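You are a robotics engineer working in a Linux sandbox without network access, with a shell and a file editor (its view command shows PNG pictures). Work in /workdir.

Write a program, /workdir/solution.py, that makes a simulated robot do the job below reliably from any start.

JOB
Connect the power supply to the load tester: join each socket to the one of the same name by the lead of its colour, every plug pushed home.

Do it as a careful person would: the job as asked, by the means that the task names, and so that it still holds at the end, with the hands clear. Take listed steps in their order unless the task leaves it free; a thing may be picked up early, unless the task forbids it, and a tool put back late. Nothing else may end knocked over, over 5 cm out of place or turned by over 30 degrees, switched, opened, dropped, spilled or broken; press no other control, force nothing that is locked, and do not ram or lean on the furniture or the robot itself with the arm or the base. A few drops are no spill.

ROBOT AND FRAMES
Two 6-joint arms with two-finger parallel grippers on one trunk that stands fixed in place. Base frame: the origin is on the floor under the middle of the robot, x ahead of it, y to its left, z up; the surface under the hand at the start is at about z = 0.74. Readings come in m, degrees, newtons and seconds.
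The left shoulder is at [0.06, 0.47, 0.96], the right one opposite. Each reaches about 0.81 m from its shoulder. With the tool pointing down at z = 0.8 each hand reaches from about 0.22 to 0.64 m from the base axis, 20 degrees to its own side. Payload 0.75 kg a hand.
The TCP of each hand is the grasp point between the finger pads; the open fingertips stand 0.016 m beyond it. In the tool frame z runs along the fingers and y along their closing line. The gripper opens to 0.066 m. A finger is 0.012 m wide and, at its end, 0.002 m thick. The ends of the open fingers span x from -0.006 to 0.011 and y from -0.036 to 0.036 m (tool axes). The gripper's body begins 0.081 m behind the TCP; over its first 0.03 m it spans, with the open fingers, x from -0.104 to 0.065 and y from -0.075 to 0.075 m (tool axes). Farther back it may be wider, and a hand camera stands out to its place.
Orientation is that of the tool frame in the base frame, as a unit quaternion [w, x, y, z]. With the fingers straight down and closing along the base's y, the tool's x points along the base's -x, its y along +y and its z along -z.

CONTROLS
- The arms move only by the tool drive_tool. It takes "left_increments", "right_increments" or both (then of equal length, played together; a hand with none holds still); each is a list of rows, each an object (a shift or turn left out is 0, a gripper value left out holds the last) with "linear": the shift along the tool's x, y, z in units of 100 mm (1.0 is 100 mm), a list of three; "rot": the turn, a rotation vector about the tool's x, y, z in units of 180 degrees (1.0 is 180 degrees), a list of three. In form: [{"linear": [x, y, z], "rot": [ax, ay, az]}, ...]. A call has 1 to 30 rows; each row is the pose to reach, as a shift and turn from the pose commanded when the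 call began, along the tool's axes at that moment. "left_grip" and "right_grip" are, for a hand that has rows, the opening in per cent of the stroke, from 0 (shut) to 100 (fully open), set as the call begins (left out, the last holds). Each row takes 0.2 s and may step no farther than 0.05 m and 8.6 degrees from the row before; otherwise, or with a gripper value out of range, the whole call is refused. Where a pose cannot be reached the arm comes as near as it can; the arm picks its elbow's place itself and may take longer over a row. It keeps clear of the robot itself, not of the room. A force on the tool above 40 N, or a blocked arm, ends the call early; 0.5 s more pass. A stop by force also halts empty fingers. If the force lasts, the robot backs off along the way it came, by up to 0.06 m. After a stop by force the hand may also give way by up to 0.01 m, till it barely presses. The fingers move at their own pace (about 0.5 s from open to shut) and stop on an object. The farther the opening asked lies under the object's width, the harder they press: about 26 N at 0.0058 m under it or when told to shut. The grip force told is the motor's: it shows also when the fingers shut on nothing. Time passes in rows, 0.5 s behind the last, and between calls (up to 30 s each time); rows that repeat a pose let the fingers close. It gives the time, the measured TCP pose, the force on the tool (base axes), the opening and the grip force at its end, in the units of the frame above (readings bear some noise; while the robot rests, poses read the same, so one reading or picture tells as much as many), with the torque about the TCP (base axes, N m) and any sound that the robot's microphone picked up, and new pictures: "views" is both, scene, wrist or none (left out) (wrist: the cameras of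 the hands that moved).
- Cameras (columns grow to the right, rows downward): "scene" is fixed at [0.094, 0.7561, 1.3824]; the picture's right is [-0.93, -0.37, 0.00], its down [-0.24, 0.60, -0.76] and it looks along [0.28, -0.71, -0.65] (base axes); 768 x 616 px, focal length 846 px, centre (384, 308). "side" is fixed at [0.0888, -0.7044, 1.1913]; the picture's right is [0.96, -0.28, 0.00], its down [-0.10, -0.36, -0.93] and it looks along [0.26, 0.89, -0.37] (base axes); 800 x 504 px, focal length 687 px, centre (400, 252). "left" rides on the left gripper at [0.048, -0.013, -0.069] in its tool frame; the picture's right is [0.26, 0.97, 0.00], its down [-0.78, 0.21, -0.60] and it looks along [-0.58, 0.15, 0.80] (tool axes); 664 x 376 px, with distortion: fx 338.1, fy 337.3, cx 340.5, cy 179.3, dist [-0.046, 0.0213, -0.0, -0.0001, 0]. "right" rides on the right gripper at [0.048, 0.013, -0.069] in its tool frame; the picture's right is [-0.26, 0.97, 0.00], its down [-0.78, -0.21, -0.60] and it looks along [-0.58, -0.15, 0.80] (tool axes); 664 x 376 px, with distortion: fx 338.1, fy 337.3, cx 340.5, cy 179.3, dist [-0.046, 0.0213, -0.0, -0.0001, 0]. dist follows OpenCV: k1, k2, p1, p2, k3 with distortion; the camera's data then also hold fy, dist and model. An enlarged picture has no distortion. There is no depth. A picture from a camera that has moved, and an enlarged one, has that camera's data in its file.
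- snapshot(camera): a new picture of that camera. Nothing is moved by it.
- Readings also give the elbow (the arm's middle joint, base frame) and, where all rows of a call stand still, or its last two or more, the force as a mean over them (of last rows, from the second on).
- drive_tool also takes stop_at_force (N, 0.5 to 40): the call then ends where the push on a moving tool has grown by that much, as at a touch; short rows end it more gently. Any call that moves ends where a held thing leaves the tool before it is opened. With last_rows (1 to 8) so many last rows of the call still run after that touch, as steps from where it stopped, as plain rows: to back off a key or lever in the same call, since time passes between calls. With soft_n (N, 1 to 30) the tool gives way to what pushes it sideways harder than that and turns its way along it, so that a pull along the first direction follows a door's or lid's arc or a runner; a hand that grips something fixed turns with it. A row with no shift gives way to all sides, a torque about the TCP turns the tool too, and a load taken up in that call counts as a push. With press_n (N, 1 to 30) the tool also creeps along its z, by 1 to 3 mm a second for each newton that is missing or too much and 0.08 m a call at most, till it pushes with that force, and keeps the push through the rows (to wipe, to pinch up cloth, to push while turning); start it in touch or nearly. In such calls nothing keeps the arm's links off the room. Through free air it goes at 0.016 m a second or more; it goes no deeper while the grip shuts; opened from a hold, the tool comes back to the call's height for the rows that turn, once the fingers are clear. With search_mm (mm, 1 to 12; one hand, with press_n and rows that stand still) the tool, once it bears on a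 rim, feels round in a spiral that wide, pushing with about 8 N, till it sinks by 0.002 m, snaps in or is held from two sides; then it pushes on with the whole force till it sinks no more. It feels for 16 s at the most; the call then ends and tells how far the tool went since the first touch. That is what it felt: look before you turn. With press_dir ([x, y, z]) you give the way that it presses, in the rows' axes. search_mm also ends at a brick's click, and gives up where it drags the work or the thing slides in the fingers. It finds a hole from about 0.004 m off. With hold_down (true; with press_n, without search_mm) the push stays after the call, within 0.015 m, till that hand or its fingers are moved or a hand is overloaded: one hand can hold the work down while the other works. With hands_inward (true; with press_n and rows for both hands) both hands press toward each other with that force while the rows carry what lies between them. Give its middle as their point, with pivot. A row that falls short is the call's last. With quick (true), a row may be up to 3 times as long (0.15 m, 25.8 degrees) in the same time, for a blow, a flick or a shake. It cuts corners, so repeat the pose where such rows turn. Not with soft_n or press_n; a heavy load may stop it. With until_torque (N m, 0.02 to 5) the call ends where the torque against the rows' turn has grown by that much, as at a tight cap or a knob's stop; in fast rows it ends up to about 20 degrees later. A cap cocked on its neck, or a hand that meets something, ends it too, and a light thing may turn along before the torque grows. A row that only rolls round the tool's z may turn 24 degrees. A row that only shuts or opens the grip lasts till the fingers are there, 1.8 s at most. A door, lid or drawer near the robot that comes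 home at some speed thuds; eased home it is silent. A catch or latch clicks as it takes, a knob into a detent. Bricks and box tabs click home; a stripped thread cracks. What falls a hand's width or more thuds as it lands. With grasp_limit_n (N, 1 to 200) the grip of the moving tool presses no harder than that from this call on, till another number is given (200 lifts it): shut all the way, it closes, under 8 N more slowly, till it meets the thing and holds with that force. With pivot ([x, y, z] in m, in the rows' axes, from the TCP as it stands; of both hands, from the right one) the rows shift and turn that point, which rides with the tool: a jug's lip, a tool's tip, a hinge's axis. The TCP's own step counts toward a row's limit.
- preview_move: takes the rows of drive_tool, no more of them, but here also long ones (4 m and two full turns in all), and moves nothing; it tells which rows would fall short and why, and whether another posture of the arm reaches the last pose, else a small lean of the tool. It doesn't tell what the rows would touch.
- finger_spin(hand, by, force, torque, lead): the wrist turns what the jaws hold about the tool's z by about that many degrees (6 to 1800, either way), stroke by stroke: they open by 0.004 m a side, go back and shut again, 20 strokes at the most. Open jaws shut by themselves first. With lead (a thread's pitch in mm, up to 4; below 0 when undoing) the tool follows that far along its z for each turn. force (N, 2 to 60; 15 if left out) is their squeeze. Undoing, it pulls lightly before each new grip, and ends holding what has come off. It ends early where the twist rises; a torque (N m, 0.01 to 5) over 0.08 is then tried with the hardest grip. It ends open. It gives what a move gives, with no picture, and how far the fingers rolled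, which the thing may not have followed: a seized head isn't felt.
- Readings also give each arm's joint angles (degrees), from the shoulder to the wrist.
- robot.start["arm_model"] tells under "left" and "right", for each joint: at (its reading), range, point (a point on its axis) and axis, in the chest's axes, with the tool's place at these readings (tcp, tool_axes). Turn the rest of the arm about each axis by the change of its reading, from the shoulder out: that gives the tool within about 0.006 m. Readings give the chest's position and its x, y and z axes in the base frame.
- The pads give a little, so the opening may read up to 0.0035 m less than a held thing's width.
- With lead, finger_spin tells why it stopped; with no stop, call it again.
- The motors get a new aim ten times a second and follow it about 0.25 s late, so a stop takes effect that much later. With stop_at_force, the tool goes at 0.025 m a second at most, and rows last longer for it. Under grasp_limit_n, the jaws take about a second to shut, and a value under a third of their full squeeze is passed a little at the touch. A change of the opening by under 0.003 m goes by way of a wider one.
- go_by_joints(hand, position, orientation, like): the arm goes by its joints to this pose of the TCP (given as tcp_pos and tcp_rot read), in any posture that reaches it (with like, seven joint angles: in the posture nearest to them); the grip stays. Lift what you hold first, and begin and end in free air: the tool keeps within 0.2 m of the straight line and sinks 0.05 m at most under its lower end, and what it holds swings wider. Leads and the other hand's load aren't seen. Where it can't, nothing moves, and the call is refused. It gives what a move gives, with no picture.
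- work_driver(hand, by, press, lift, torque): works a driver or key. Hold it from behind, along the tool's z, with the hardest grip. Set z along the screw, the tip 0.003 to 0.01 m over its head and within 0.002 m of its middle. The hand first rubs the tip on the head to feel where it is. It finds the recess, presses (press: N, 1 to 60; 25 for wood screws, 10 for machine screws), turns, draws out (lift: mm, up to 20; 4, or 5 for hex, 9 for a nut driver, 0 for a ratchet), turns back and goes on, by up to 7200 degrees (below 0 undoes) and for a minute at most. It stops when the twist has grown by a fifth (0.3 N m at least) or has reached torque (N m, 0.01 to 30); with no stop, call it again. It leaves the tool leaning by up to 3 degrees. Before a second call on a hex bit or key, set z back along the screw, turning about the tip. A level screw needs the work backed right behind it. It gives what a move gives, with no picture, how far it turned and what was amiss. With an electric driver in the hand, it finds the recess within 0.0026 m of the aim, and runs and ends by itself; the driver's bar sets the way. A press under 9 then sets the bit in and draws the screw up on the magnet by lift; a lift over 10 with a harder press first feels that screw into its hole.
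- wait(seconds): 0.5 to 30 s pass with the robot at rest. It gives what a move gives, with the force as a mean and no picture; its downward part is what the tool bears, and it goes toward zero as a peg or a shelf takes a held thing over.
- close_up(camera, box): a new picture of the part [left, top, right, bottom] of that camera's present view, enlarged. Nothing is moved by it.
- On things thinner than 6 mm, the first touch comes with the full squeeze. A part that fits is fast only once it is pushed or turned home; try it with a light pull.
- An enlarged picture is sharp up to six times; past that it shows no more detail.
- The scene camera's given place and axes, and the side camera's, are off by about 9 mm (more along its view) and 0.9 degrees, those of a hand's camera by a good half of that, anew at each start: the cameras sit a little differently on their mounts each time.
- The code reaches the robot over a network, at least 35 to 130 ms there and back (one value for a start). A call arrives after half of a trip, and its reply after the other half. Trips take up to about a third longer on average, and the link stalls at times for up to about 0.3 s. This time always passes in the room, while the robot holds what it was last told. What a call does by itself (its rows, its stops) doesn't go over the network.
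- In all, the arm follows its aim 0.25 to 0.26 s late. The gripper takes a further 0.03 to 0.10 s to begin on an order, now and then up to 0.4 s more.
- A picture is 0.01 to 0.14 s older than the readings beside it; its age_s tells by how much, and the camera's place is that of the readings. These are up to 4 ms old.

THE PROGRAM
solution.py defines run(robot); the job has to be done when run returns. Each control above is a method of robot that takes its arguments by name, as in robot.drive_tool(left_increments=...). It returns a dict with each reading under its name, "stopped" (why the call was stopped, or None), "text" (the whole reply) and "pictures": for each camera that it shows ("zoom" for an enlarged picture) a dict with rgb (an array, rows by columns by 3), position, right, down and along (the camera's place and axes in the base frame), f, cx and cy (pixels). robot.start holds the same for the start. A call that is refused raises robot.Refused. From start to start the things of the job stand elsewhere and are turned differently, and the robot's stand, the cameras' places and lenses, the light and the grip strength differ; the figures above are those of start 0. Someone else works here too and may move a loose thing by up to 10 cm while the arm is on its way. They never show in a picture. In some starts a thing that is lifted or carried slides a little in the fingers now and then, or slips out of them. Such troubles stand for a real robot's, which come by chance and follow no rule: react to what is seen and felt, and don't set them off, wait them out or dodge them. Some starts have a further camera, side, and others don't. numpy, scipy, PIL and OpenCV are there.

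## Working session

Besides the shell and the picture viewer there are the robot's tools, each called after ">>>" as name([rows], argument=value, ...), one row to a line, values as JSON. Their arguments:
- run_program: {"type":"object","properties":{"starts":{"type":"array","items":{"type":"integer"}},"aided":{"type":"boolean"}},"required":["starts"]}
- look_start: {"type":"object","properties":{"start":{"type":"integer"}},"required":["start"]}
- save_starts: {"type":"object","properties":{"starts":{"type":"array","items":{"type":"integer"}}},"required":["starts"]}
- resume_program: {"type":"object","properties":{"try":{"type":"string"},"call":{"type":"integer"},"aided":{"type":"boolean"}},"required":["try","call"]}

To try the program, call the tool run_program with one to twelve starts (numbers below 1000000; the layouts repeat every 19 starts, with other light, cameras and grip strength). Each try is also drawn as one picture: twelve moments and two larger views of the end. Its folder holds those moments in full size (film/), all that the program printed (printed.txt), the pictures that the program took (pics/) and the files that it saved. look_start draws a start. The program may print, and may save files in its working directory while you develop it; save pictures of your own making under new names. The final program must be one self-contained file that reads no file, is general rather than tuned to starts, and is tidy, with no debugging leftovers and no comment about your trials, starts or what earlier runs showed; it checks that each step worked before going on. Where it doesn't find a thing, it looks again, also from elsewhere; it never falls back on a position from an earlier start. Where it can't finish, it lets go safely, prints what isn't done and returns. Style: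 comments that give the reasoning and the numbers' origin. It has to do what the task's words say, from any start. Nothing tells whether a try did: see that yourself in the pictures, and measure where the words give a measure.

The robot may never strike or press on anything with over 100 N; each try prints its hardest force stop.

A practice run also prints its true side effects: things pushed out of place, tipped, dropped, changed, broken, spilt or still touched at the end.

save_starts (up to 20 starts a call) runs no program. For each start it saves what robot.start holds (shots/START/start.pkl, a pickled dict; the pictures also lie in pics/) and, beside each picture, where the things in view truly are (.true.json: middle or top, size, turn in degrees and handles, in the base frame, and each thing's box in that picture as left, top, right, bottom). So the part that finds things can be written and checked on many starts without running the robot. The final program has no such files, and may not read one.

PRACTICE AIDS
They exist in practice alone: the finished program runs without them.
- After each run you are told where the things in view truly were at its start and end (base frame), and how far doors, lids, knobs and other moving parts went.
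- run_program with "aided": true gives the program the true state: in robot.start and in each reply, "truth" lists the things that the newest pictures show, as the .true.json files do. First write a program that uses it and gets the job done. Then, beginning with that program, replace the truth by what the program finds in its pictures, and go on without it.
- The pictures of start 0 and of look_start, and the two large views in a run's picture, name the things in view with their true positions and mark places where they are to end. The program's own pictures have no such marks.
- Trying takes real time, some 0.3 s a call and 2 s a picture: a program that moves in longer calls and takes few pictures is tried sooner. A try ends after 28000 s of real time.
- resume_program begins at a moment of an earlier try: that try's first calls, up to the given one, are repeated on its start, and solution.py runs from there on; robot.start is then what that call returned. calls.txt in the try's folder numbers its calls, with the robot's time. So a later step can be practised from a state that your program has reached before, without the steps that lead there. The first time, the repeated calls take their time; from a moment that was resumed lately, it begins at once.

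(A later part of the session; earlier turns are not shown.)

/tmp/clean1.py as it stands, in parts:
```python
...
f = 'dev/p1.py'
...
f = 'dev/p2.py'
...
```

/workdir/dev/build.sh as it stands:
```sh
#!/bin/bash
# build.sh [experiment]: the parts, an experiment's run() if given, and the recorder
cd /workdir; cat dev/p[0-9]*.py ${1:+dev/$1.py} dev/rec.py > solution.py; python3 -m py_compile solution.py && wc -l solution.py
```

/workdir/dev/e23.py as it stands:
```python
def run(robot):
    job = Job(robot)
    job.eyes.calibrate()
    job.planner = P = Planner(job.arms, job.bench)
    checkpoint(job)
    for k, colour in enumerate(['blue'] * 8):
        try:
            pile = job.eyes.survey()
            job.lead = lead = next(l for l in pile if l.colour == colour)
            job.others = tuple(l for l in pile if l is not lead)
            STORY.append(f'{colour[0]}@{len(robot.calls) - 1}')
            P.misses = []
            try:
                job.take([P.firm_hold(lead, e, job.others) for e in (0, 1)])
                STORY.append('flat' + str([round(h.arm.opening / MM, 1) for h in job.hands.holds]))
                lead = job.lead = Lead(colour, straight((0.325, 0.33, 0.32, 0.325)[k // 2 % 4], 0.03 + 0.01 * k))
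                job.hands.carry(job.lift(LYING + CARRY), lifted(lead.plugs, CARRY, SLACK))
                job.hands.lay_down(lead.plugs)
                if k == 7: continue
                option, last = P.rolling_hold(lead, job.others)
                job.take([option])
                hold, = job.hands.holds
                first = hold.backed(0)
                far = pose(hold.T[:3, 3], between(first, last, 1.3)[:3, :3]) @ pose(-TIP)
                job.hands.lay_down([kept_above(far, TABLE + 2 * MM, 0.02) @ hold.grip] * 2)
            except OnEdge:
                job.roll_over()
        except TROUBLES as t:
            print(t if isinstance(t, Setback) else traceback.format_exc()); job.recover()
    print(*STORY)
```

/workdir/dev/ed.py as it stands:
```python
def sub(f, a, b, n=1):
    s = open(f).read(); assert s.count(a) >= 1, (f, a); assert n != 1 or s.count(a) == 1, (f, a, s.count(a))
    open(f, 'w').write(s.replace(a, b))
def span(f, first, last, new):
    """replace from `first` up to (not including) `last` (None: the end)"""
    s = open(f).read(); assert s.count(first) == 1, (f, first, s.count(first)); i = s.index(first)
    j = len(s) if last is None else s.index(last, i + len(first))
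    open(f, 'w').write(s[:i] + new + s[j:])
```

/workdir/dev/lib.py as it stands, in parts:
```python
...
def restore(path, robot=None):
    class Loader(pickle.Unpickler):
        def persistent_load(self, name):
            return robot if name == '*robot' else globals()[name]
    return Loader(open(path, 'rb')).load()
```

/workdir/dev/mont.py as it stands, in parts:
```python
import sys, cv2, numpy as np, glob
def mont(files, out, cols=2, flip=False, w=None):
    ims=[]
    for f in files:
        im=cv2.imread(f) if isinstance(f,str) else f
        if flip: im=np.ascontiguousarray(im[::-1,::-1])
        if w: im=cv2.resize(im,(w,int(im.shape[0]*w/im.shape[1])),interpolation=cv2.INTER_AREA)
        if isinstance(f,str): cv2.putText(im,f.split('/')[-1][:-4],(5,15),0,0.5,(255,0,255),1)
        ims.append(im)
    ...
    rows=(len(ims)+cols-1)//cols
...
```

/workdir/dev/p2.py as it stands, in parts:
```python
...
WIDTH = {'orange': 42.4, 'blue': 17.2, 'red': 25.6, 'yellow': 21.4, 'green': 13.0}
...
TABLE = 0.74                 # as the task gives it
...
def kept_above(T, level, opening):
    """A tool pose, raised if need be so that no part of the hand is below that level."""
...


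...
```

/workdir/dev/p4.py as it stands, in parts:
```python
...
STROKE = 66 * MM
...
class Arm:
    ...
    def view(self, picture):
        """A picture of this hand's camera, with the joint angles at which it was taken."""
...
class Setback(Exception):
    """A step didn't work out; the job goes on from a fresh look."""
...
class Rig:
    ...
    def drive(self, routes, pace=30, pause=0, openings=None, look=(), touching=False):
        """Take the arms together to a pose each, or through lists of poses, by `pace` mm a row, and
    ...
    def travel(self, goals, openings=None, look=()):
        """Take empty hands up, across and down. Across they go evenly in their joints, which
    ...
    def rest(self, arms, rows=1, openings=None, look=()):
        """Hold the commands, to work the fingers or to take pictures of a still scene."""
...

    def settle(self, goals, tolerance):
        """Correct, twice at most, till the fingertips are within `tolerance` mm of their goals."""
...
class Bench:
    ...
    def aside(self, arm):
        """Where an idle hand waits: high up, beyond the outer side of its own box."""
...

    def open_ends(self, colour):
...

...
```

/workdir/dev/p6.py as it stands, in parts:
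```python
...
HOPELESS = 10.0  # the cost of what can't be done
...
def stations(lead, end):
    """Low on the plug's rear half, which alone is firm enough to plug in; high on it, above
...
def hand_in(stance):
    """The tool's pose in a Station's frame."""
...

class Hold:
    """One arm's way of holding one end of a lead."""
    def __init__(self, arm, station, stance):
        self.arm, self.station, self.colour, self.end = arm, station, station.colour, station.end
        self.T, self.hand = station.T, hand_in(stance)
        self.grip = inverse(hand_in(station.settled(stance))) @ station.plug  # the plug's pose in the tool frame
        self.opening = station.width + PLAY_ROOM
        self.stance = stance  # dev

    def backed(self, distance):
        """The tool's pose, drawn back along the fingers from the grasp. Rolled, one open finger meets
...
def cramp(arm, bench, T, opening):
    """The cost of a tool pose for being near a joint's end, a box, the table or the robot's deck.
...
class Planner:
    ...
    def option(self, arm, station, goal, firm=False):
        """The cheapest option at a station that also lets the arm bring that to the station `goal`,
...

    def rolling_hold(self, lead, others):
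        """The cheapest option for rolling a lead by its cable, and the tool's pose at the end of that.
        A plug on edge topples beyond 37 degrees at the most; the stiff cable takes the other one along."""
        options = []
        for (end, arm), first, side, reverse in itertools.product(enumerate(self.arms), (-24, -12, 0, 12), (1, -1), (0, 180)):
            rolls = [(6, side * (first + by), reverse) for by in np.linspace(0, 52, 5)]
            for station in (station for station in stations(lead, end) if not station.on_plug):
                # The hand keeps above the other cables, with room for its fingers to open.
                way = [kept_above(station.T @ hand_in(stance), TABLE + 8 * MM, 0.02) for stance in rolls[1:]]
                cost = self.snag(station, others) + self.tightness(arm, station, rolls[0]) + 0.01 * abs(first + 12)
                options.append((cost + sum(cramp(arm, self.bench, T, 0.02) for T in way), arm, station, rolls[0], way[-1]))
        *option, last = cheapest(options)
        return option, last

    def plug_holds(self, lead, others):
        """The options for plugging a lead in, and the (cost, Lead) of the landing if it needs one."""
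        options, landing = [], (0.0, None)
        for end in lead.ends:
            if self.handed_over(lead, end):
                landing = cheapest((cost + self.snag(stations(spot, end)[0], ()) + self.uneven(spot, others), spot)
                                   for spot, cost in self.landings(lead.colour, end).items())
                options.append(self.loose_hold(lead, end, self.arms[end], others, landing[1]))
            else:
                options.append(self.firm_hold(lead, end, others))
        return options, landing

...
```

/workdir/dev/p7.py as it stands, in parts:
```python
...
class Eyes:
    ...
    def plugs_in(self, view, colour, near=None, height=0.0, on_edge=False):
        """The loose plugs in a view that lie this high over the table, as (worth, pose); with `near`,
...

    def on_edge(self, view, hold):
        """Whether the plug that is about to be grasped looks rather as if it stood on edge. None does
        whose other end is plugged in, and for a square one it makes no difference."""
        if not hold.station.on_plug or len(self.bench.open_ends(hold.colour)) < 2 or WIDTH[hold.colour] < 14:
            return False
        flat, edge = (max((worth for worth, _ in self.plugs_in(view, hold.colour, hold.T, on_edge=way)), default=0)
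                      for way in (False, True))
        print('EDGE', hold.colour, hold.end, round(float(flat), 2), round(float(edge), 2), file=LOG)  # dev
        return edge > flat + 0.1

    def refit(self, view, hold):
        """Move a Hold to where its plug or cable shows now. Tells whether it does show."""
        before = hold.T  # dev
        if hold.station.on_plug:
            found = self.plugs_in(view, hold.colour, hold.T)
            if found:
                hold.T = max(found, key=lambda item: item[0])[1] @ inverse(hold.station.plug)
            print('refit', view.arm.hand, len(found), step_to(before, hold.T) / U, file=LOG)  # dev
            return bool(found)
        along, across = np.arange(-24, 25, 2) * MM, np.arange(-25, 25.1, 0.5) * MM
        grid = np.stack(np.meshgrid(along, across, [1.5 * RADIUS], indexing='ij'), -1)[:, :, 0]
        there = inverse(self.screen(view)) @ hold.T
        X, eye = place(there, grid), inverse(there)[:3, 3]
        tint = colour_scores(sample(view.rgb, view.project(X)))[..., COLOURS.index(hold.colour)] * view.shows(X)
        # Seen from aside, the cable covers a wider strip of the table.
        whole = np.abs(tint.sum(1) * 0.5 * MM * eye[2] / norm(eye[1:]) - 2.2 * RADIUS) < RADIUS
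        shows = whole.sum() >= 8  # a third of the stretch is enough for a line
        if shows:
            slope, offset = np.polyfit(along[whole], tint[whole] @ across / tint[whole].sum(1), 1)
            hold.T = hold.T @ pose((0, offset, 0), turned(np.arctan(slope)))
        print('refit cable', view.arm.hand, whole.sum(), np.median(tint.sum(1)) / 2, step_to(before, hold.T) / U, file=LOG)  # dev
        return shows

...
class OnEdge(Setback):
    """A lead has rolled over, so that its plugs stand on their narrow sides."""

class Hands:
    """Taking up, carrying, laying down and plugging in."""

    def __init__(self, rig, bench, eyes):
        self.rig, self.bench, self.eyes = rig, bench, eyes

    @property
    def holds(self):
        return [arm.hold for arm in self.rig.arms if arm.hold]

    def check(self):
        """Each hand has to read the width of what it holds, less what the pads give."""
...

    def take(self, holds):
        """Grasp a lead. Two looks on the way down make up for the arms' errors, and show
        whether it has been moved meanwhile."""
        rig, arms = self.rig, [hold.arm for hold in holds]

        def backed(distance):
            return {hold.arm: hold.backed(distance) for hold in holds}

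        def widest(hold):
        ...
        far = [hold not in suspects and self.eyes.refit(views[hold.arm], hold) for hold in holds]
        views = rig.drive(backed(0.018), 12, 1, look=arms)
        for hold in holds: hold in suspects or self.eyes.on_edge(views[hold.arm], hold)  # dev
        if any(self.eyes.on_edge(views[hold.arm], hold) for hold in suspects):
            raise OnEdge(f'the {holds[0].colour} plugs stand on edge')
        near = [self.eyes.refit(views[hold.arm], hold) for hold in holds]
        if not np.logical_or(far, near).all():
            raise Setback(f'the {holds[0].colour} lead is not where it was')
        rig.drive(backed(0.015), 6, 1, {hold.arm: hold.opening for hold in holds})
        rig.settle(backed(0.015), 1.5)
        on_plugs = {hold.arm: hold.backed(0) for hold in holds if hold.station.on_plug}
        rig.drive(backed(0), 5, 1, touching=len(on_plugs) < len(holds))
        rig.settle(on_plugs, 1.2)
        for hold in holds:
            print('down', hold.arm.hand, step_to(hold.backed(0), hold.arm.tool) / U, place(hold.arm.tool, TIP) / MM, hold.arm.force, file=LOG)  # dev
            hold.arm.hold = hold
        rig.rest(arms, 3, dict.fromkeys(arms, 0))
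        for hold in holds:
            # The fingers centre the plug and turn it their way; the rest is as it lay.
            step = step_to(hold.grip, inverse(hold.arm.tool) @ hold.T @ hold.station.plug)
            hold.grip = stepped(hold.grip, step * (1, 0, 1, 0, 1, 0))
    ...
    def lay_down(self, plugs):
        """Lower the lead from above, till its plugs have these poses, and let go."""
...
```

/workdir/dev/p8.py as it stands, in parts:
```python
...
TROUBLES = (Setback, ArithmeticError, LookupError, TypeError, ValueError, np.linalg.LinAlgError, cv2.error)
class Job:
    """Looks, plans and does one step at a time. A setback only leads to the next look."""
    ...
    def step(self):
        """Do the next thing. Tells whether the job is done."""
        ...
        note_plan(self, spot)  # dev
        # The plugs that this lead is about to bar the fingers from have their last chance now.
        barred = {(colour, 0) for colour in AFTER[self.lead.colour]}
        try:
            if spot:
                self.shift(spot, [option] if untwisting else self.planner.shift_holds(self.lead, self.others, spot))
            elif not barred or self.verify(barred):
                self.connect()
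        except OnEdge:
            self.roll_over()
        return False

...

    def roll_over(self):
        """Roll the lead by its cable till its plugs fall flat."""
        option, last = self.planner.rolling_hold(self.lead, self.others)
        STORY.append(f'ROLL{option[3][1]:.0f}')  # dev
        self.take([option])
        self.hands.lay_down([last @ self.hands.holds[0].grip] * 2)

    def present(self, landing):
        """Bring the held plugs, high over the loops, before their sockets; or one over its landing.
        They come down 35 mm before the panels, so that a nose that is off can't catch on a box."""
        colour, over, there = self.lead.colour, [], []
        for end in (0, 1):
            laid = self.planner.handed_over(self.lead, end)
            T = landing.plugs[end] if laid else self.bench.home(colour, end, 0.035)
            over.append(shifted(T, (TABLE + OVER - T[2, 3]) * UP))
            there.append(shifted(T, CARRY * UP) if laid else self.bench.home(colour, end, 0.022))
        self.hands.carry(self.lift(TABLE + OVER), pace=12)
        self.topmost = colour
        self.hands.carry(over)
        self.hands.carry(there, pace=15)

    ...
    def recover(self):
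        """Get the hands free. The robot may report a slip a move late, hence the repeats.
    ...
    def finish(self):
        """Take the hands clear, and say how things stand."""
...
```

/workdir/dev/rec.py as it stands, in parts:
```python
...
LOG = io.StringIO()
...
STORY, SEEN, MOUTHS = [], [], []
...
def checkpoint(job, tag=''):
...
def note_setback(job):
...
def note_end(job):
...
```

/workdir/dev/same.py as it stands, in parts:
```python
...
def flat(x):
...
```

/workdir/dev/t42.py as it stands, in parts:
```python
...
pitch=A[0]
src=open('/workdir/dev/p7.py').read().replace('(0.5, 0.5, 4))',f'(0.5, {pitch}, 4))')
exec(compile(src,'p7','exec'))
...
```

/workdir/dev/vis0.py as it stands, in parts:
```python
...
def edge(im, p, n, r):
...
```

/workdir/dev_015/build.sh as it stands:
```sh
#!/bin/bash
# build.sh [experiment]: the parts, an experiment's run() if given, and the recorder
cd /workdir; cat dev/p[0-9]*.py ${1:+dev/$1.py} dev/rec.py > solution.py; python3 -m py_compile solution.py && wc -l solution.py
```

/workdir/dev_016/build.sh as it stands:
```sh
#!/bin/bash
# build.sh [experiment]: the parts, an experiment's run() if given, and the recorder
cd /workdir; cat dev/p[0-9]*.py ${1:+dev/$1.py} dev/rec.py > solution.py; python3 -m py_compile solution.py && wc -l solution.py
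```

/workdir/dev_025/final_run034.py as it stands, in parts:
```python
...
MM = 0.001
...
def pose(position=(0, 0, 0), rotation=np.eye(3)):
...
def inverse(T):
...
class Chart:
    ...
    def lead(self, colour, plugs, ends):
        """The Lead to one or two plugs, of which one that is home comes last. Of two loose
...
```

>>> resume_program(try="034_start4020", call=53)

```text
start 4020: the program ran to its end; ended at 621 s after 180 calls; force stops 0; side effects: none; picture: runs/039_start4020/film.png
truly, at the start (base frame, m): orange test lead middle [0.292, 0.134, 0.744]; orange block plug middle [0.311, 0.354, 0.746], turned -3.0 degrees; orange block plug middle [0.286, -0.086, 0.746], turned -174.0 degrees; blue test lead middle [0.33, 0.064, 0.744]; blue block plug middle [0.291, 0.28, 0.747], turned 16.0 degrees; blue block plug middle [0.331, -0.155, 0.746], turned 175.0 degrees; red test lead middle [0.388, -0.003, 0.744]; red block plug middle [0.438, 0.21, 0.75], turned -20.0 degrees; red block plug middle [0.388, -0.221, 0.746], turned -170.0 degrees; yellow test lead middle [0.435, 0.11, 0.744]; yellow block plug middle [0.459, 0.33, 0.746], turned -4.0 degrees; yellow block plug middle [0.414, -0.11, 0.746], turned 176.0 degrees; green test lead middle [0.401, 0.032, 0.748]; green block plug middle [0.256, 0.197, 0.747], turned 47.0 degrees; green block plug middle [0.508, -0.158, 0.746], turned -159.0 degrees
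truly, at the end (base frame, m): orange test lead middle [0.292, 0.134, 0.744]; orange block plug middle [0.311, 0.354, 0.746], turned -3.0 degrees; orange block plug middle [0.286, -0.086, 0.746], turned -175.0 degrees; blue test lead middle [0.28, -0.013, 0.751]; blue block plug middle [0.242, 0.204, 0.749], turned -74.0 degrees; blue block plug middle [0.316, -0.231, 0.749], turned 100.0 degrees; red test lead middle [0.391, -0.004, 0.744]; red block plug middle [0.438, 0.21, 0.75], turned -20.0 degrees; red block plug middle [0.388, -0.223, 0.746], turned -174.0 degrees; yellow test lead middle [0.435, 0.11, 0.744]; yellow block plug middle [0.459, 0.33, 0.746], turned -4.0 degrees; yellow block plug middle [0.414, -0.11, 0.746], turned 176.0 degrees; green test lead middle [0.365, 0.048, 0.744]; green block plug middle [0.362, 0.269, 0.746], turned 2.0 degrees; green block plug middle [0.357, -0.172, 0.746], turned 177.0 degrees; one key cap middle [0.55, 0.488, 0.754], turned -90.0 degrees
b@21 ROLL0 b@44 ROLL-12 b@64 ROLL-12 b@83 ROLL-12 b@102 ROLL-12 b@121 ROLL12 b@144 ROLL-12 b@165 ROLL-12
```

```bash
cd /workdir; grep -E "^(EDGE|TAKE|shut|down|LEAD blue)" runs/039_start4020/log.txt | sed 's/  */ /g' | cut -c1-130 | head -27;  ls runs/039_start4020/pics/*.png | xargs -n1 basename | sed 's/.png//; s/_left/l/; s/_right/r/' | tr '\n' ' '
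```

```text
TAKE left 0.07 plug [2. 0. 2.] (24, 6, 0) right 0.00 plug [2. 0. 2.] (24, 0, 0)
EDGE blue 0 1.23 1.66
EDGE blue 1 0.0 1.66
EDGE blue 0 1.19 1.7
TAKE right 0.33 cable [36. 0. 6.5] (6, np.float64(0.0), 180)
down right [ 0.1 -0.2 0.4 -0. 0.1 0.1] [ 258.4 -133.6 739.6] [-0.4 -1.7 1.7]
shut right 4.5 [ 0. -0.1 0.6 0. 0.1 0.1]
TAKE left 0.07 plug [2. 0. 2.] (24, 6, 0) right 0.00 plug [2. 0. 2.] (24, 0, 0)
EDGE blue 0 1.26 1.67
EDGE blue 1 0.0 1.65
EDGE blue 0 1.23 1.63
TAKE right 0.15 cable [36. 0. 6.5] (6, np.float64(-12.0), 180)
down right [ 1.2 0.9 -0.8 -0.1 0.3 0. ] [ 313.6 -167.1 740.5] [-3.8 -5.6 8.5]
shut right 4.9 [-0.4 0.2 0.3 -0. -0.1 0.2]
TAKE left 0.07 plug [2. 0. 2.] (24, 6, 0) right 0.00 plug [2. 0. 2.] (24, 0, 0)
EDGE blue 0 1.2 1.63
EDGE blue 1 0.0 1.6
EDGE blue 0 1.2 1.56
TAKE right 0.15 cable [36. 0. 6.5] (6, np.float64(-12.0), 180)
down right [-0.2 0.9 -1. 0.2 0.1 -0.7] [ 325.2 -162.8 740.9] [-2.5 -3.6 5.4]
shut right 4.8 [ 0.6 -0.5 -0.5 -0.2 0. -0.6]
TAKE left 0.07 plug [2. 0. 2.] (24, 6, 0) right 2.50 plug [2. 0. 2.] (24, 0, 0)
EDGE blue 0 1.24 1.64
EDGE blue 1 0.0 1.49
EDGE blue 0 1.13 1.62
TAKE right 0.18 cable [36. 0. 6.5] (6, np.float64(-12.0), 180)
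down right [-1.1 -1. -0.6 -0.3 0.2 -0.7] [ 340.9 -162.4 740.9] [-1. -2.2 0.2]
070l 070r 074l 074r 075l 075r 076l 076r 077l 077r 079l 079r 080l 080r 082l 082r 085l 085r 087l 087r 090l 092r 093l 093r 095l 095r 096l 096r 097l 097r 099l 099r 104r 105r 118l 118r 119l 119r 120l 120r 123r 126l 126r 127l 127r 132r 133r 143l 143r 145l 145r 146l 146r 147l 147r 148l 148r 153r 154r 165l 165r 166l 166r 167l 167r 168l 168r 170l 170r 174r 175r 186l 186r 187l 187r 188l 188r 189l 189r 191l 191r 195r 196r 207l 207r 208l 208r 209l 209r 210l 210r 212l 212r 216r 217r 228l 228r 229l 229r 230l 230r 232r 234r 237l 237r 238l 238r 242r 243r 255l 255r 256l 256r 257l 257r 258l 258r 259l 259r 264r 265r 
```

View /workdir/runs/039_start4020/film.png

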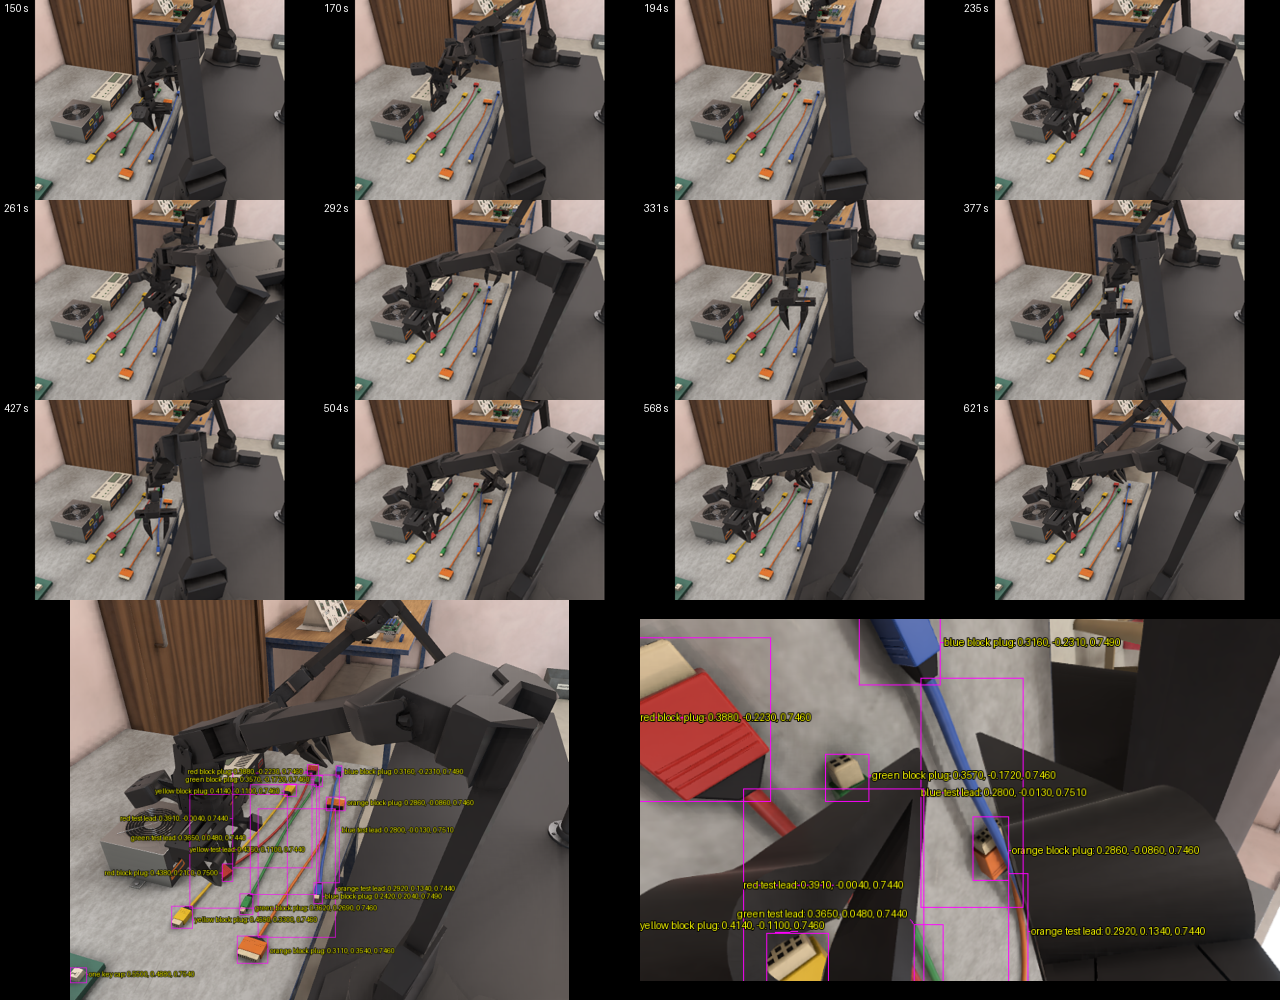

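```bash
cd /workdir; cat > /tmp/e.py <<'E'
import sys; sys.path.insert(0,'dev')
from ed import sub, span
span('dev/p6.py', '''    def rolling_hold(self, lead, others):''', '''    def plug_holds(self, lead, others):''', '')
sub('dev/p6.py', '''        self.stance = stance  # dev
''', '''        self.on_edge = 0  # in how many looks the plug seemed to stand on its narrow side
        self.stance = stance  # dev
''')
span('dev/p7.py', '''    def on_edge(self, view, hold):''', '''    def refit(self, view, hold):''', '')
span('dev/p7.py', '''            found = self.plugs_in(view, hold.colour, hold.T)
''', '''            print('refit', view.arm.hand''', '''            # No plug stands on edge whose other end is plugged in, and for a square one it makes no difference.
            # The shape that is true fits better by about 0.4; in doubt a plug lies flat.
            may_stand = len(self.bench.open_ends(hold.colour)) == 2 and WIDTH[hold.colour] > 14
            found = [(worth - 0.15 * on_edge, T, on_edge) for on_edge in range(1 + may_stand)
                     for worth, T in self.plugs_in(view, hold.colour, hold.T, on_edge=on_edge)]
            print('EDGE', hold.colour, hold.end, *[round(float(max([f[0] + 0.15 * k for f in found if f[2] == k], default=0)), 2) for k in range(1 + may_stand)], file=LOG)  # dev
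            if found:
                _, T, on_edge = max(found, key=lambda item: item[0])
                hold.T, hold.on_edge = T @ inverse(hold.station.plug), hold.on_edge + on_edge
''')
span('dev/p7.py', '''    def take(self, holds):''', '''        rig.drive(backed(0.015), 6, 1''', '''    def approach(self, holds):
        """Bring the open hands to just over a lead. Two looks on the way down make up for the arms'
        errors, and show whether it has been moved meanwhile. Tells whether it stands on edge."""
        rig, arms = self.rig, [hold.arm for hold in holds]

        def widest(hold):
            """Wide fingers hide less of the plug, but there isn't always room for them."""
            return next((opening for opening in hold.opening + np.array([14, 7]) * MM
                         if cramp(hold.arm, self.bench, hold.backed(0.018), opening) < HOPELESS), hold.opening)

        # 45 mm back the fingertips clear any heap of leads, 15 to 18 mm back a plug that lies flat.
        wide = {hold.arm: widest(hold) for hold in holds}
        views = rig.travel({**{arm: self.bench.aside(arm) for arm in rig.arms}, **backed(holds, 0.045)}, wide, arms)
        far = [self.eyes.refit(views[hold.arm], hold) for hold in holds]
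        views = rig.drive(backed(holds, 0.018), 12, 1, look=arms)
        near = [self.eyes.refit(views[hold.arm], hold) for hold in holds]
        if not np.logical_or(far, near).all():
            raise Setback(f'the {holds[0].colour} lead is not where it was')
''')
span('dev/p7.py', '''        rig.drive(backed(0.015), 6, 1''', '''        rig.settle(on_plugs, 1.2)''', '''        rig.drive(backed(holds, 0.015), 6, 1, {hold.arm: hold.opening for hold in holds})
        rig.settle(backed(holds, 0.015), 1.5)
        return sum(hold.on_edge for hold in holds) >= 2

    def topple(self, holds):
        """Tip both plugs of a lead over together, to the side where the hands have more room; alone,
        each would be turned back by the cable. A finger follows the arc of the upper part of the plug's
        side. That falls by itself beyond 37 degrees, 11 mm on and 5 mm higher."""
        def route(hold, side):
            touch = hold.opening / 2 / MM - 6.5
            steps = np.array([(0, 0, 2), (0, touch, 2), (0, touch + 11, 7), (0, touch + 17, 9), (0, touch + 17, 30)])
            return [hold.T @ pose(step * (1, side * (1 - 2 * hold.end), 1) * MM) @ hold.hand for step in steps]

        if self.approach(holds):
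            side = min((1, -1), key=lambda side: sum(
                cramp(hold.arm, self.bench, route(hold, side)[-2], hold.opening) for hold in holds))
            self.rig.drive({hold.arm: route(hold, side) for hold in holds}, 3, 1, touching=True)

    def take(self, holds):
        """Grasp a lead."""
        rig, arms = self.rig, [hold.arm for hold in holds]
        if self.approach(holds):
            raise OnEdge(f'the {holds[0].colour} plugs stand on edge')
        on_plugs = {hold.arm: hold.backed(0) for hold in holds if hold.station.on_plug}
        rig.drive(backed(holds, 0), 5, 1, touching=len(on_plugs) < len(holds))
''')
sub('dev/p7.py', '''class Hands:
''', '''def backed(holds, distance):
    return {hold.arm: hold.backed(distance) for hold in holds}


class Hands:
''')
span('dev/p8.py', '''    def roll_over(self):''', '''    def present(self, landing):''', '''    def topple(self):
        """Lay the plugs flat. A cable can roll in the fingers, and leave them standing on edge."""
        tops = [stations(self.lead, end)[1] for end in (0, 1)]
        STORY.append('TOPPLE')  # dev
        self.hands.topple([Hold(*self.planner.option(arm, top, top)[1:]) for arm, top in zip(self.arms, tops)])

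''')
sub('dev/p8.py', "self.roll_over()", "self.topple()")
sub('dev/e23.py', "job.roll_over()", "job.topple()")
span('dev/e23.py', '''                option, last = P.rolling_hold''', '''            except OnEdge:''', '''                job.take([(0, arm, stations(lead, e)[3], (6, -12 * (1 - 2 * e), 0)) for e, arm in enumerate(job.arms)])
                job.hands.lay_down([kept_above(h.T @ hand_in((6, 52 * (1 - 2 * h.end), 0)), TABLE + 2 * MM, 0.02) @ h.grip for h in job.hands.holds])
''')
sub('dev/e23.py', "['blue'] * 8", "['blue'] * 6")
sub('dev/e23.py', "k == 7", "k == 5")
E
python3 /tmp/e.py && bash dev/build.sh e23
```

```text
2530 solution.py
```

>>> resume_program(try="034_start4020", call=53)

```text
start 4020: the program ran to its end; ended at 518 s after 165 calls; force stops 0; side effects: none; picture: runs/040_start4020/film.png
truly, at the start (base frame, m): orange test lead middle [0.292, 0.134, 0.744]; orange block plug middle [0.311, 0.354, 0.746], turned -3.0 degrees; orange block plug middle [0.286, -0.086, 0.746], turned -174.0 degrees; blue test lead middle [0.33, 0.064, 0.744]; blue block plug middle [0.291, 0.28, 0.747], turned 16.0 degrees; blue block plug middle [0.331, -0.155, 0.746], turned 175.0 degrees; red test lead middle [0.388, -0.003, 0.744]; red block plug middle [0.438, 0.21, 0.75], turned -20.0 degrees; red block plug middle [0.388, -0.221, 0.746], turned -170.0 degrees; yellow test lead middle [0.435, 0.11, 0.744]; yellow block plug middle [0.459, 0.33, 0.746], turned -4.0 degrees; yellow block plug middle [0.414, -0.11, 0.746], turned 176.0 degrees; green test lead middle [0.401, 0.032, 0.748]; green block plug middle [0.256, 0.197, 0.747], turned 47.0 degrees; green block plug middle [0.508, -0.158, 0.746], turned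 -159.0 degrees
truly, at the end (base frame, m): orange test lead middle [0.286, 0.135, 0.744]; orange block plug middle [0.304, 0.355, 0.746], turned -10.0 degrees; orange block plug middle [0.28, -0.086, 0.746], turned -180.0 degrees; blue test lead middle [0.316, 0.077, 0.744]; blue block plug middle [0.317, 0.298, 0.746], turned 0.0 degrees; blue block plug middle [0.314, -0.144, 0.746], turned 180.0 degrees; red test lead middle [0.391, -0.004, 0.744]; red block plug middle [0.438, 0.21, 0.75], turned -20.0 degrees; red block plug middle [0.388, -0.223, 0.746], turned -174.0 degrees; yellow test lead middle [0.435, 0.11, 0.744]; yellow block plug middle [0.459, 0.33, 0.746], turned -4.0 degrees; yellow block plug middle [0.414, -0.11, 0.746], turned 176.0 degrees; green test lead middle [0.365, 0.048, 0.744]; green block plug middle [0.362, 0.268, 0.746], turned 2.0 degrees; green block plug middle [0.356, -0.173, 0.746], turned 176.0 degrees; one key cap middle [0.55, 0.488, 0.754], turned -90.0 degrees
Traceback (most recent call last):
  File "solution.py", line 2414, in run
    job.take([(0, arm, stations(lead, e)[3], (6, -12 * (1 - 2 * e), 0)) for e, arm in enumerate(job.arms)])
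    ~~~~~~~~^^^^^^^^^^^^^^^^^^^^^^^^^^^^^^^^^^^^^^^^^^^^^^^^^^^^^^^^^^^^^^^^^^^^^^^^^^^^^^^^^^^^^^^^^^^^^^^
  File "solution.py", line 2189, in take
    above = self.eyes.pile[self.eyes.pile.index(self.lead):]
                           ~~~~~~~~~~~~~~~~~~~~^^^^^^^^^^^
ValueError: tuple.index(x): x not in tuple

Traceback (most recent call last):
  File "solution.py", line 2414, in run
    job.take([(0, arm, stations(lead, e)[3], (6, -12 * (1 - 2 * e), 0)) for e, arm in enumerate(job.arms)])
    ~~~~~~~~^^^^^^^^^^^^^^^^^^^^^^^^^^^^^^^^^^^^^^^^^^^^^^^^^^^^^^^^^^^^^^^^^^^^^^^^^^^^^^^^^^^^^^^^^^^^^^^
  File "solution.py", line 2189, in take
    above = self.eyes.pile[self.eyes.pile.index(self.lead):]
                           ~~~~~~~~~~~~~~~~~~~~^^^^^^^^^^^
ValueError: tuple.index(x): x not in tuple

Traceback (most recent call last):
  File "solution.py", line 2414, in run
    job.take([(0, arm, stations(lead, e)[3], (6, -12 * (1 - 2 * e), 0)) for e, arm in enumerate(job.arms)])
    ~~~~~~~~^^^^^^^^^^^^^^^^^^^^^^^^^^^^^^^^^^^^^^^^^^^^^^^^^^^^^^^^^^^^^^^^^^^^^^^^^^^^^^^^^^^^^^^^^^^^^^^
  File "solution.py", line 2189, in take
    above = self.eyes.pile[self.eyes.pile.index(self.lead):]
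                           ~~~~~~~~~~~~~~~~~~~~^^^^^^^^^^^
ValueError: tuple.index(x): x not in tuple

Traceback (most recent call last):
  File "solution.py", line 2414, in run
    job.take([(0, arm, stations(lead, e)[3], (6, -12 * (1 - 2 * e), 0)) for e, arm in enumerate(job.arms)])
    ~~~~~~~~^^^^^^^^^^^^^^^^^^^^^^^^^^^^^^^^^^^^^^^^^^^^^^^^^^^^^^^^^^^^^^^^^^^^^^^^^^^^^^^^^^^^^^^^^^^^^^^
  File "solution.py", line 2189, in take
    above = self.eyes.pile[self.eyes.pile.index(self.lead):]
                           ~~~~~~~~~~~~~~~~~~~~^^^^^^^^^^^
ValueError: tuple.index(x): x not in tuple

b@21 TOPPLE b@38 flat[16.2, 16.7] b@67 flat[16.2, 16.3] b@96 flat[16.2, 16.0] b@124 flat[16.1, 16.1] b@153 flat[16.2, 16.2]
```

```bash
cd /workdir; cat > /tmp/e.py <<'E'
import sys; sys.path.insert(0,'dev')
from ed import sub, span
span('dev/p8.py', '''        tops = [stations(self.lead, end)[1] for end in (0, 1)]''', '''    def present(self, landing):''', '''        tops = [stations(self.lead, end)[1] for end in (0, 1)]
        options = [self.planner.option(arm, top, top) for arm, top in zip(self.arms, tops)]
        if max(option[0] for option in options) >= HOPELESS:
            raise Setback(f'the {self.lead.colour} plugs stand on edge, out of reach')
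        STORY.append('TOPPLE')  # dev
        self.hands.topple([Hold(*option[1:]) for option in options])

''')
E
python3 /tmp/e.py
cat > dev/e22.py <<'E'

_present, CASES = Job.present, [(2, 1), (3, 0), (3, 1), (2, 0), (1, 1)]
def present(self, landing):
    hands = self.hands
    if not CASES or len(hands.holds) < 2:
        return _present(self, landing)
    when, end = CASES.pop(0)
    count, hold = [0], hands.holds[end]
    def carry(*a, **k):
        Hands.carry(hands, *a, **k); count[0] += 1
        if count[0] == when:
            self.topmost = self.lead.colour
            STORY.append(f'DROP{end}.{when}')
            print('DROP', end, when, file=LOG)
            del hands.carry
            with contextlib.suppress(Setback):
                self.rig.rest([hold.arm], 4, {hold.arm: min(hold.arm.opening + 0.014, STROKE)})
            with contextlib.suppress(Setback):
                self.rig.rest([hold.arm], 4, {hold.arm: 0})
            hands.check()
    hands.carry = carry
    try:
        _present(self, landing)
    finally:
        hands.__dict__.pop('carry', None)
Job.present = present
_carry = Hands.carry
def carry2(self, *legs, **k):
    r = _carry(self, *legs, **k)
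    if len(legs) == 2 and k.get('pace') == 15:
        self.rig.robot.snapshot(camera='scene')
        with contextlib.suppress(Exception): self.rig.robot.snapshot(camera='side')
    return r
Hands.carry = carry2
_Job = Job
def run(robot):
    job = restore(CP, robot)
    job.ousted, job.topmost = set(), None
    for _ in range(10):
        try:
            checkpoint(job)
            if job.step():
                break
        except TROUBLES as trouble:
            print('SETBACK', trouble if isinstance(trouble, Setback) else traceback.format_exc(), file=LOG); note_setback(job)
            job.recover()
    job.finish(); note_end(job)
CP = '/workdir/runs/033_start1007/cp_295.pkl'
E
bash dev/build.sh e22
```

```text
2554 solution.py
```

>>> resume_program(try="033_start1007", call=295, aided=true)

```text
start 1007: the program ran to its end; ended at 1299 s after 234 calls; force stops 0; side effects: none; picture: runs/041_start1007/film.png
truly, at the start (base frame, m): orange test lead middle [0.228, 0.101, 0.744]; orange block plug middle [0.236, 0.322, 0.746], turned -2.0 degrees; orange block plug middle [0.22, -0.12, 0.746], turned 178.0 degrees; blue test lead middle [0.322, 0.131, 0.744]; blue block plug middle [0.37, 0.347, 0.746], turned -13.0 degrees; blue block plug middle [0.274, -0.084, 0.746], turned 167.0 degrees; red test lead middle [0.341, 0.033, 0.746]; red block plug middle [0.312, 0.251, 0.747], turned 11.0 degrees; red block plug middle [0.354, -0.188, 0.746], turned -178.0 degrees; yellow test lead middle [0.451, 0.016, 0.744]; yellow block plug middle [0.457, 0.237, 0.746], turned -1.0 degrees; yellow block plug middle [0.432, -0.204, 0.746], turned 172.0 degrees; green test lead middle [0.44, 0.098, 0.746]; green block plug middle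 [0.43, 0.319, 0.746], turned 0.0 degrees; green block plug middle [0.458, -0.122, 0.747], turned -175.0 degrees
truly, at the end (base frame, m): orange test lead middle [0.351, 0.184, 0.756]; orange block plug middle [0.457, 0.291, 0.766], turned -90.0 degrees; orange block plug middle [0.457, 0.073, 0.768], turned -90.0 degrees; blue test lead middle [0.359, 0.103, 0.755]; blue block plug middle [0.456, 0.238, 0.766], turned -86.0 degrees; blue block plug middle [0.456, -0.03, 0.768], turned -93.0 degrees; red test lead middle [0.378, 0.034, 0.755]; red block plug middle [0.457, 0.193, 0.766], turned -90.0 degrees; red block plug middle [0.457, -0.127, 0.768], turned -91.0 degrees; yellow test lead middle [0.337, 0.103, 0.763]; yellow block plug middle [0.294, 0.303, 0.755], turned 6.0 degrees; yellow block plug middle [0.439, -0.02, 0.753], turned -89.0 degrees; green test lead middle [0.368, 0.075, 0.765]; green block plug middle [0.457, 0.214, 0.802], turned -87.0 degrees; green block plug middle [0.457, -0.075, 0.768], turned -95.0 degrees; one key cap middle [0.5, 0.538, 0.754], turned -90.0 degrees
Not seen to be home: yellow at the supply, yellow at the tester
y@4 DROP1.2 !21 HOIST y>@37 HOIST y>@57 HOIST y>@77 HOIST y@97 DROP0.3 !113 HOIST g+>@135 y>@152 HOIST g+@176 y@203 DROP1.3 !218 HOIST t 1298.7
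```

```bash
cd /workdir; awk '/^#/{k=$1} /^GAPS|heard|^DROP|^SETBACK|^TAKE|^HOIST/{print k, $0}' runs/041_start1007/log.txt | sed 's/  */ /g' | cut -c1-150;  python3 -c "
import sys; sys.path.insert(0,'dev')
from mont import mont
import glob
mont(sorted(glob.glob('runs/041_start1007/chart_*.jpg')),'v/a.jpg',3)
mont(sorted(glob.glob('runs/041_start1007/pics/*_s*.png'))[:12],'v/b.jpg',4,w=450)"
```

```text
#6 GAPS {'b0': 0.1, 'o0': 0.3} set()
#6 TAKE left 0.00 plug [2. 0. 2.] (24, 0, 0) right 0.14 plug [2. 0. 2.] (30, 0, 0)
#19 DROP 1 2
#20 #20 t=799.5 drive heard: thud
#21 SETBACK the right hand has no proper hold on the yellow lead
#25 HOIST (array([ 283. , 139. , 1046.5]), np.float64(-0.49999999999999994))
#37 TAKE left 0.36 cable [36. 0. 6.5] (6, 18, 0)
#45 HOIST (array([ 271. , 199. , 1046.5]), np.float64(-0.49999999999999994))
#57 TAKE left 0.00 plug [2. 0. 2.] (24, 0, 0)
#65 HOIST (array([ 283. , 139. , 1046.5]), np.float64(-0.49999999999999994))
#77 TAKE left 0.29 cable [36. 0. 6.5] (6, 12, 0)
#85 HOIST (array([ 283. , 139. , 1046.5]), np.float64(-0.49999999999999994))
#99 GAPS {'b0': 0.2, 'o0': 0.2} set()
#99 TAKE left 0.00 plug [2. 0. 2.] (24, 0, 0) right 3.05 plug [2. 0. 2.] (24, 6, 0)
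#109 #109 t=1021.1 drive heard: pop
#111 DROP 0 3
#113 SETBACK the left hand has no proper hold on the yellow lead
#117 HOIST (array([ 283. , 32. , 1016.5]), np.float64(-0.49999999999999994))
#132 GAPS {'b0': 0.6, 'b1': 0.5, 'g0': 1.7, 'o0': 0.3, 'o1': 0.4, 'r0': 0.3, 'r1': 1.0} {('green', 1)}
#135 TAKE left 0.33 cable [96. 0. 6.5] (6, 0, 0)
#152 TAKE right 0.06 plug [2. 0. 2.] (12, 0, 0)
#164 HOIST (array([ 283. , -63. , 1046.5]), np.float64(-0.49999999999999994))
#178 GAPS {'b0': 0.6, 'r0': 0.4} set()
#178 TAKE right 0.00 plug [2. 0. 2.] (24, 0, 0)
#195 #195 t=1209.2 drive heard: snap
#205 GAPS {'b0': 0.6, 'o0': 0.4} set()
#205 TAKE left 5.42 plug [2. 0. 2.] (24, 0, 0) right 0.14 plug [2. 0. 2.] (30, 0, 0)
#216 DROP 1 3
#218 SETBACK the right hand has no proper hold on the yellow lead
#223 HOIST (array([ 283. , 139. , 1046.5]), np.float64(-0.49999999999999994))
```

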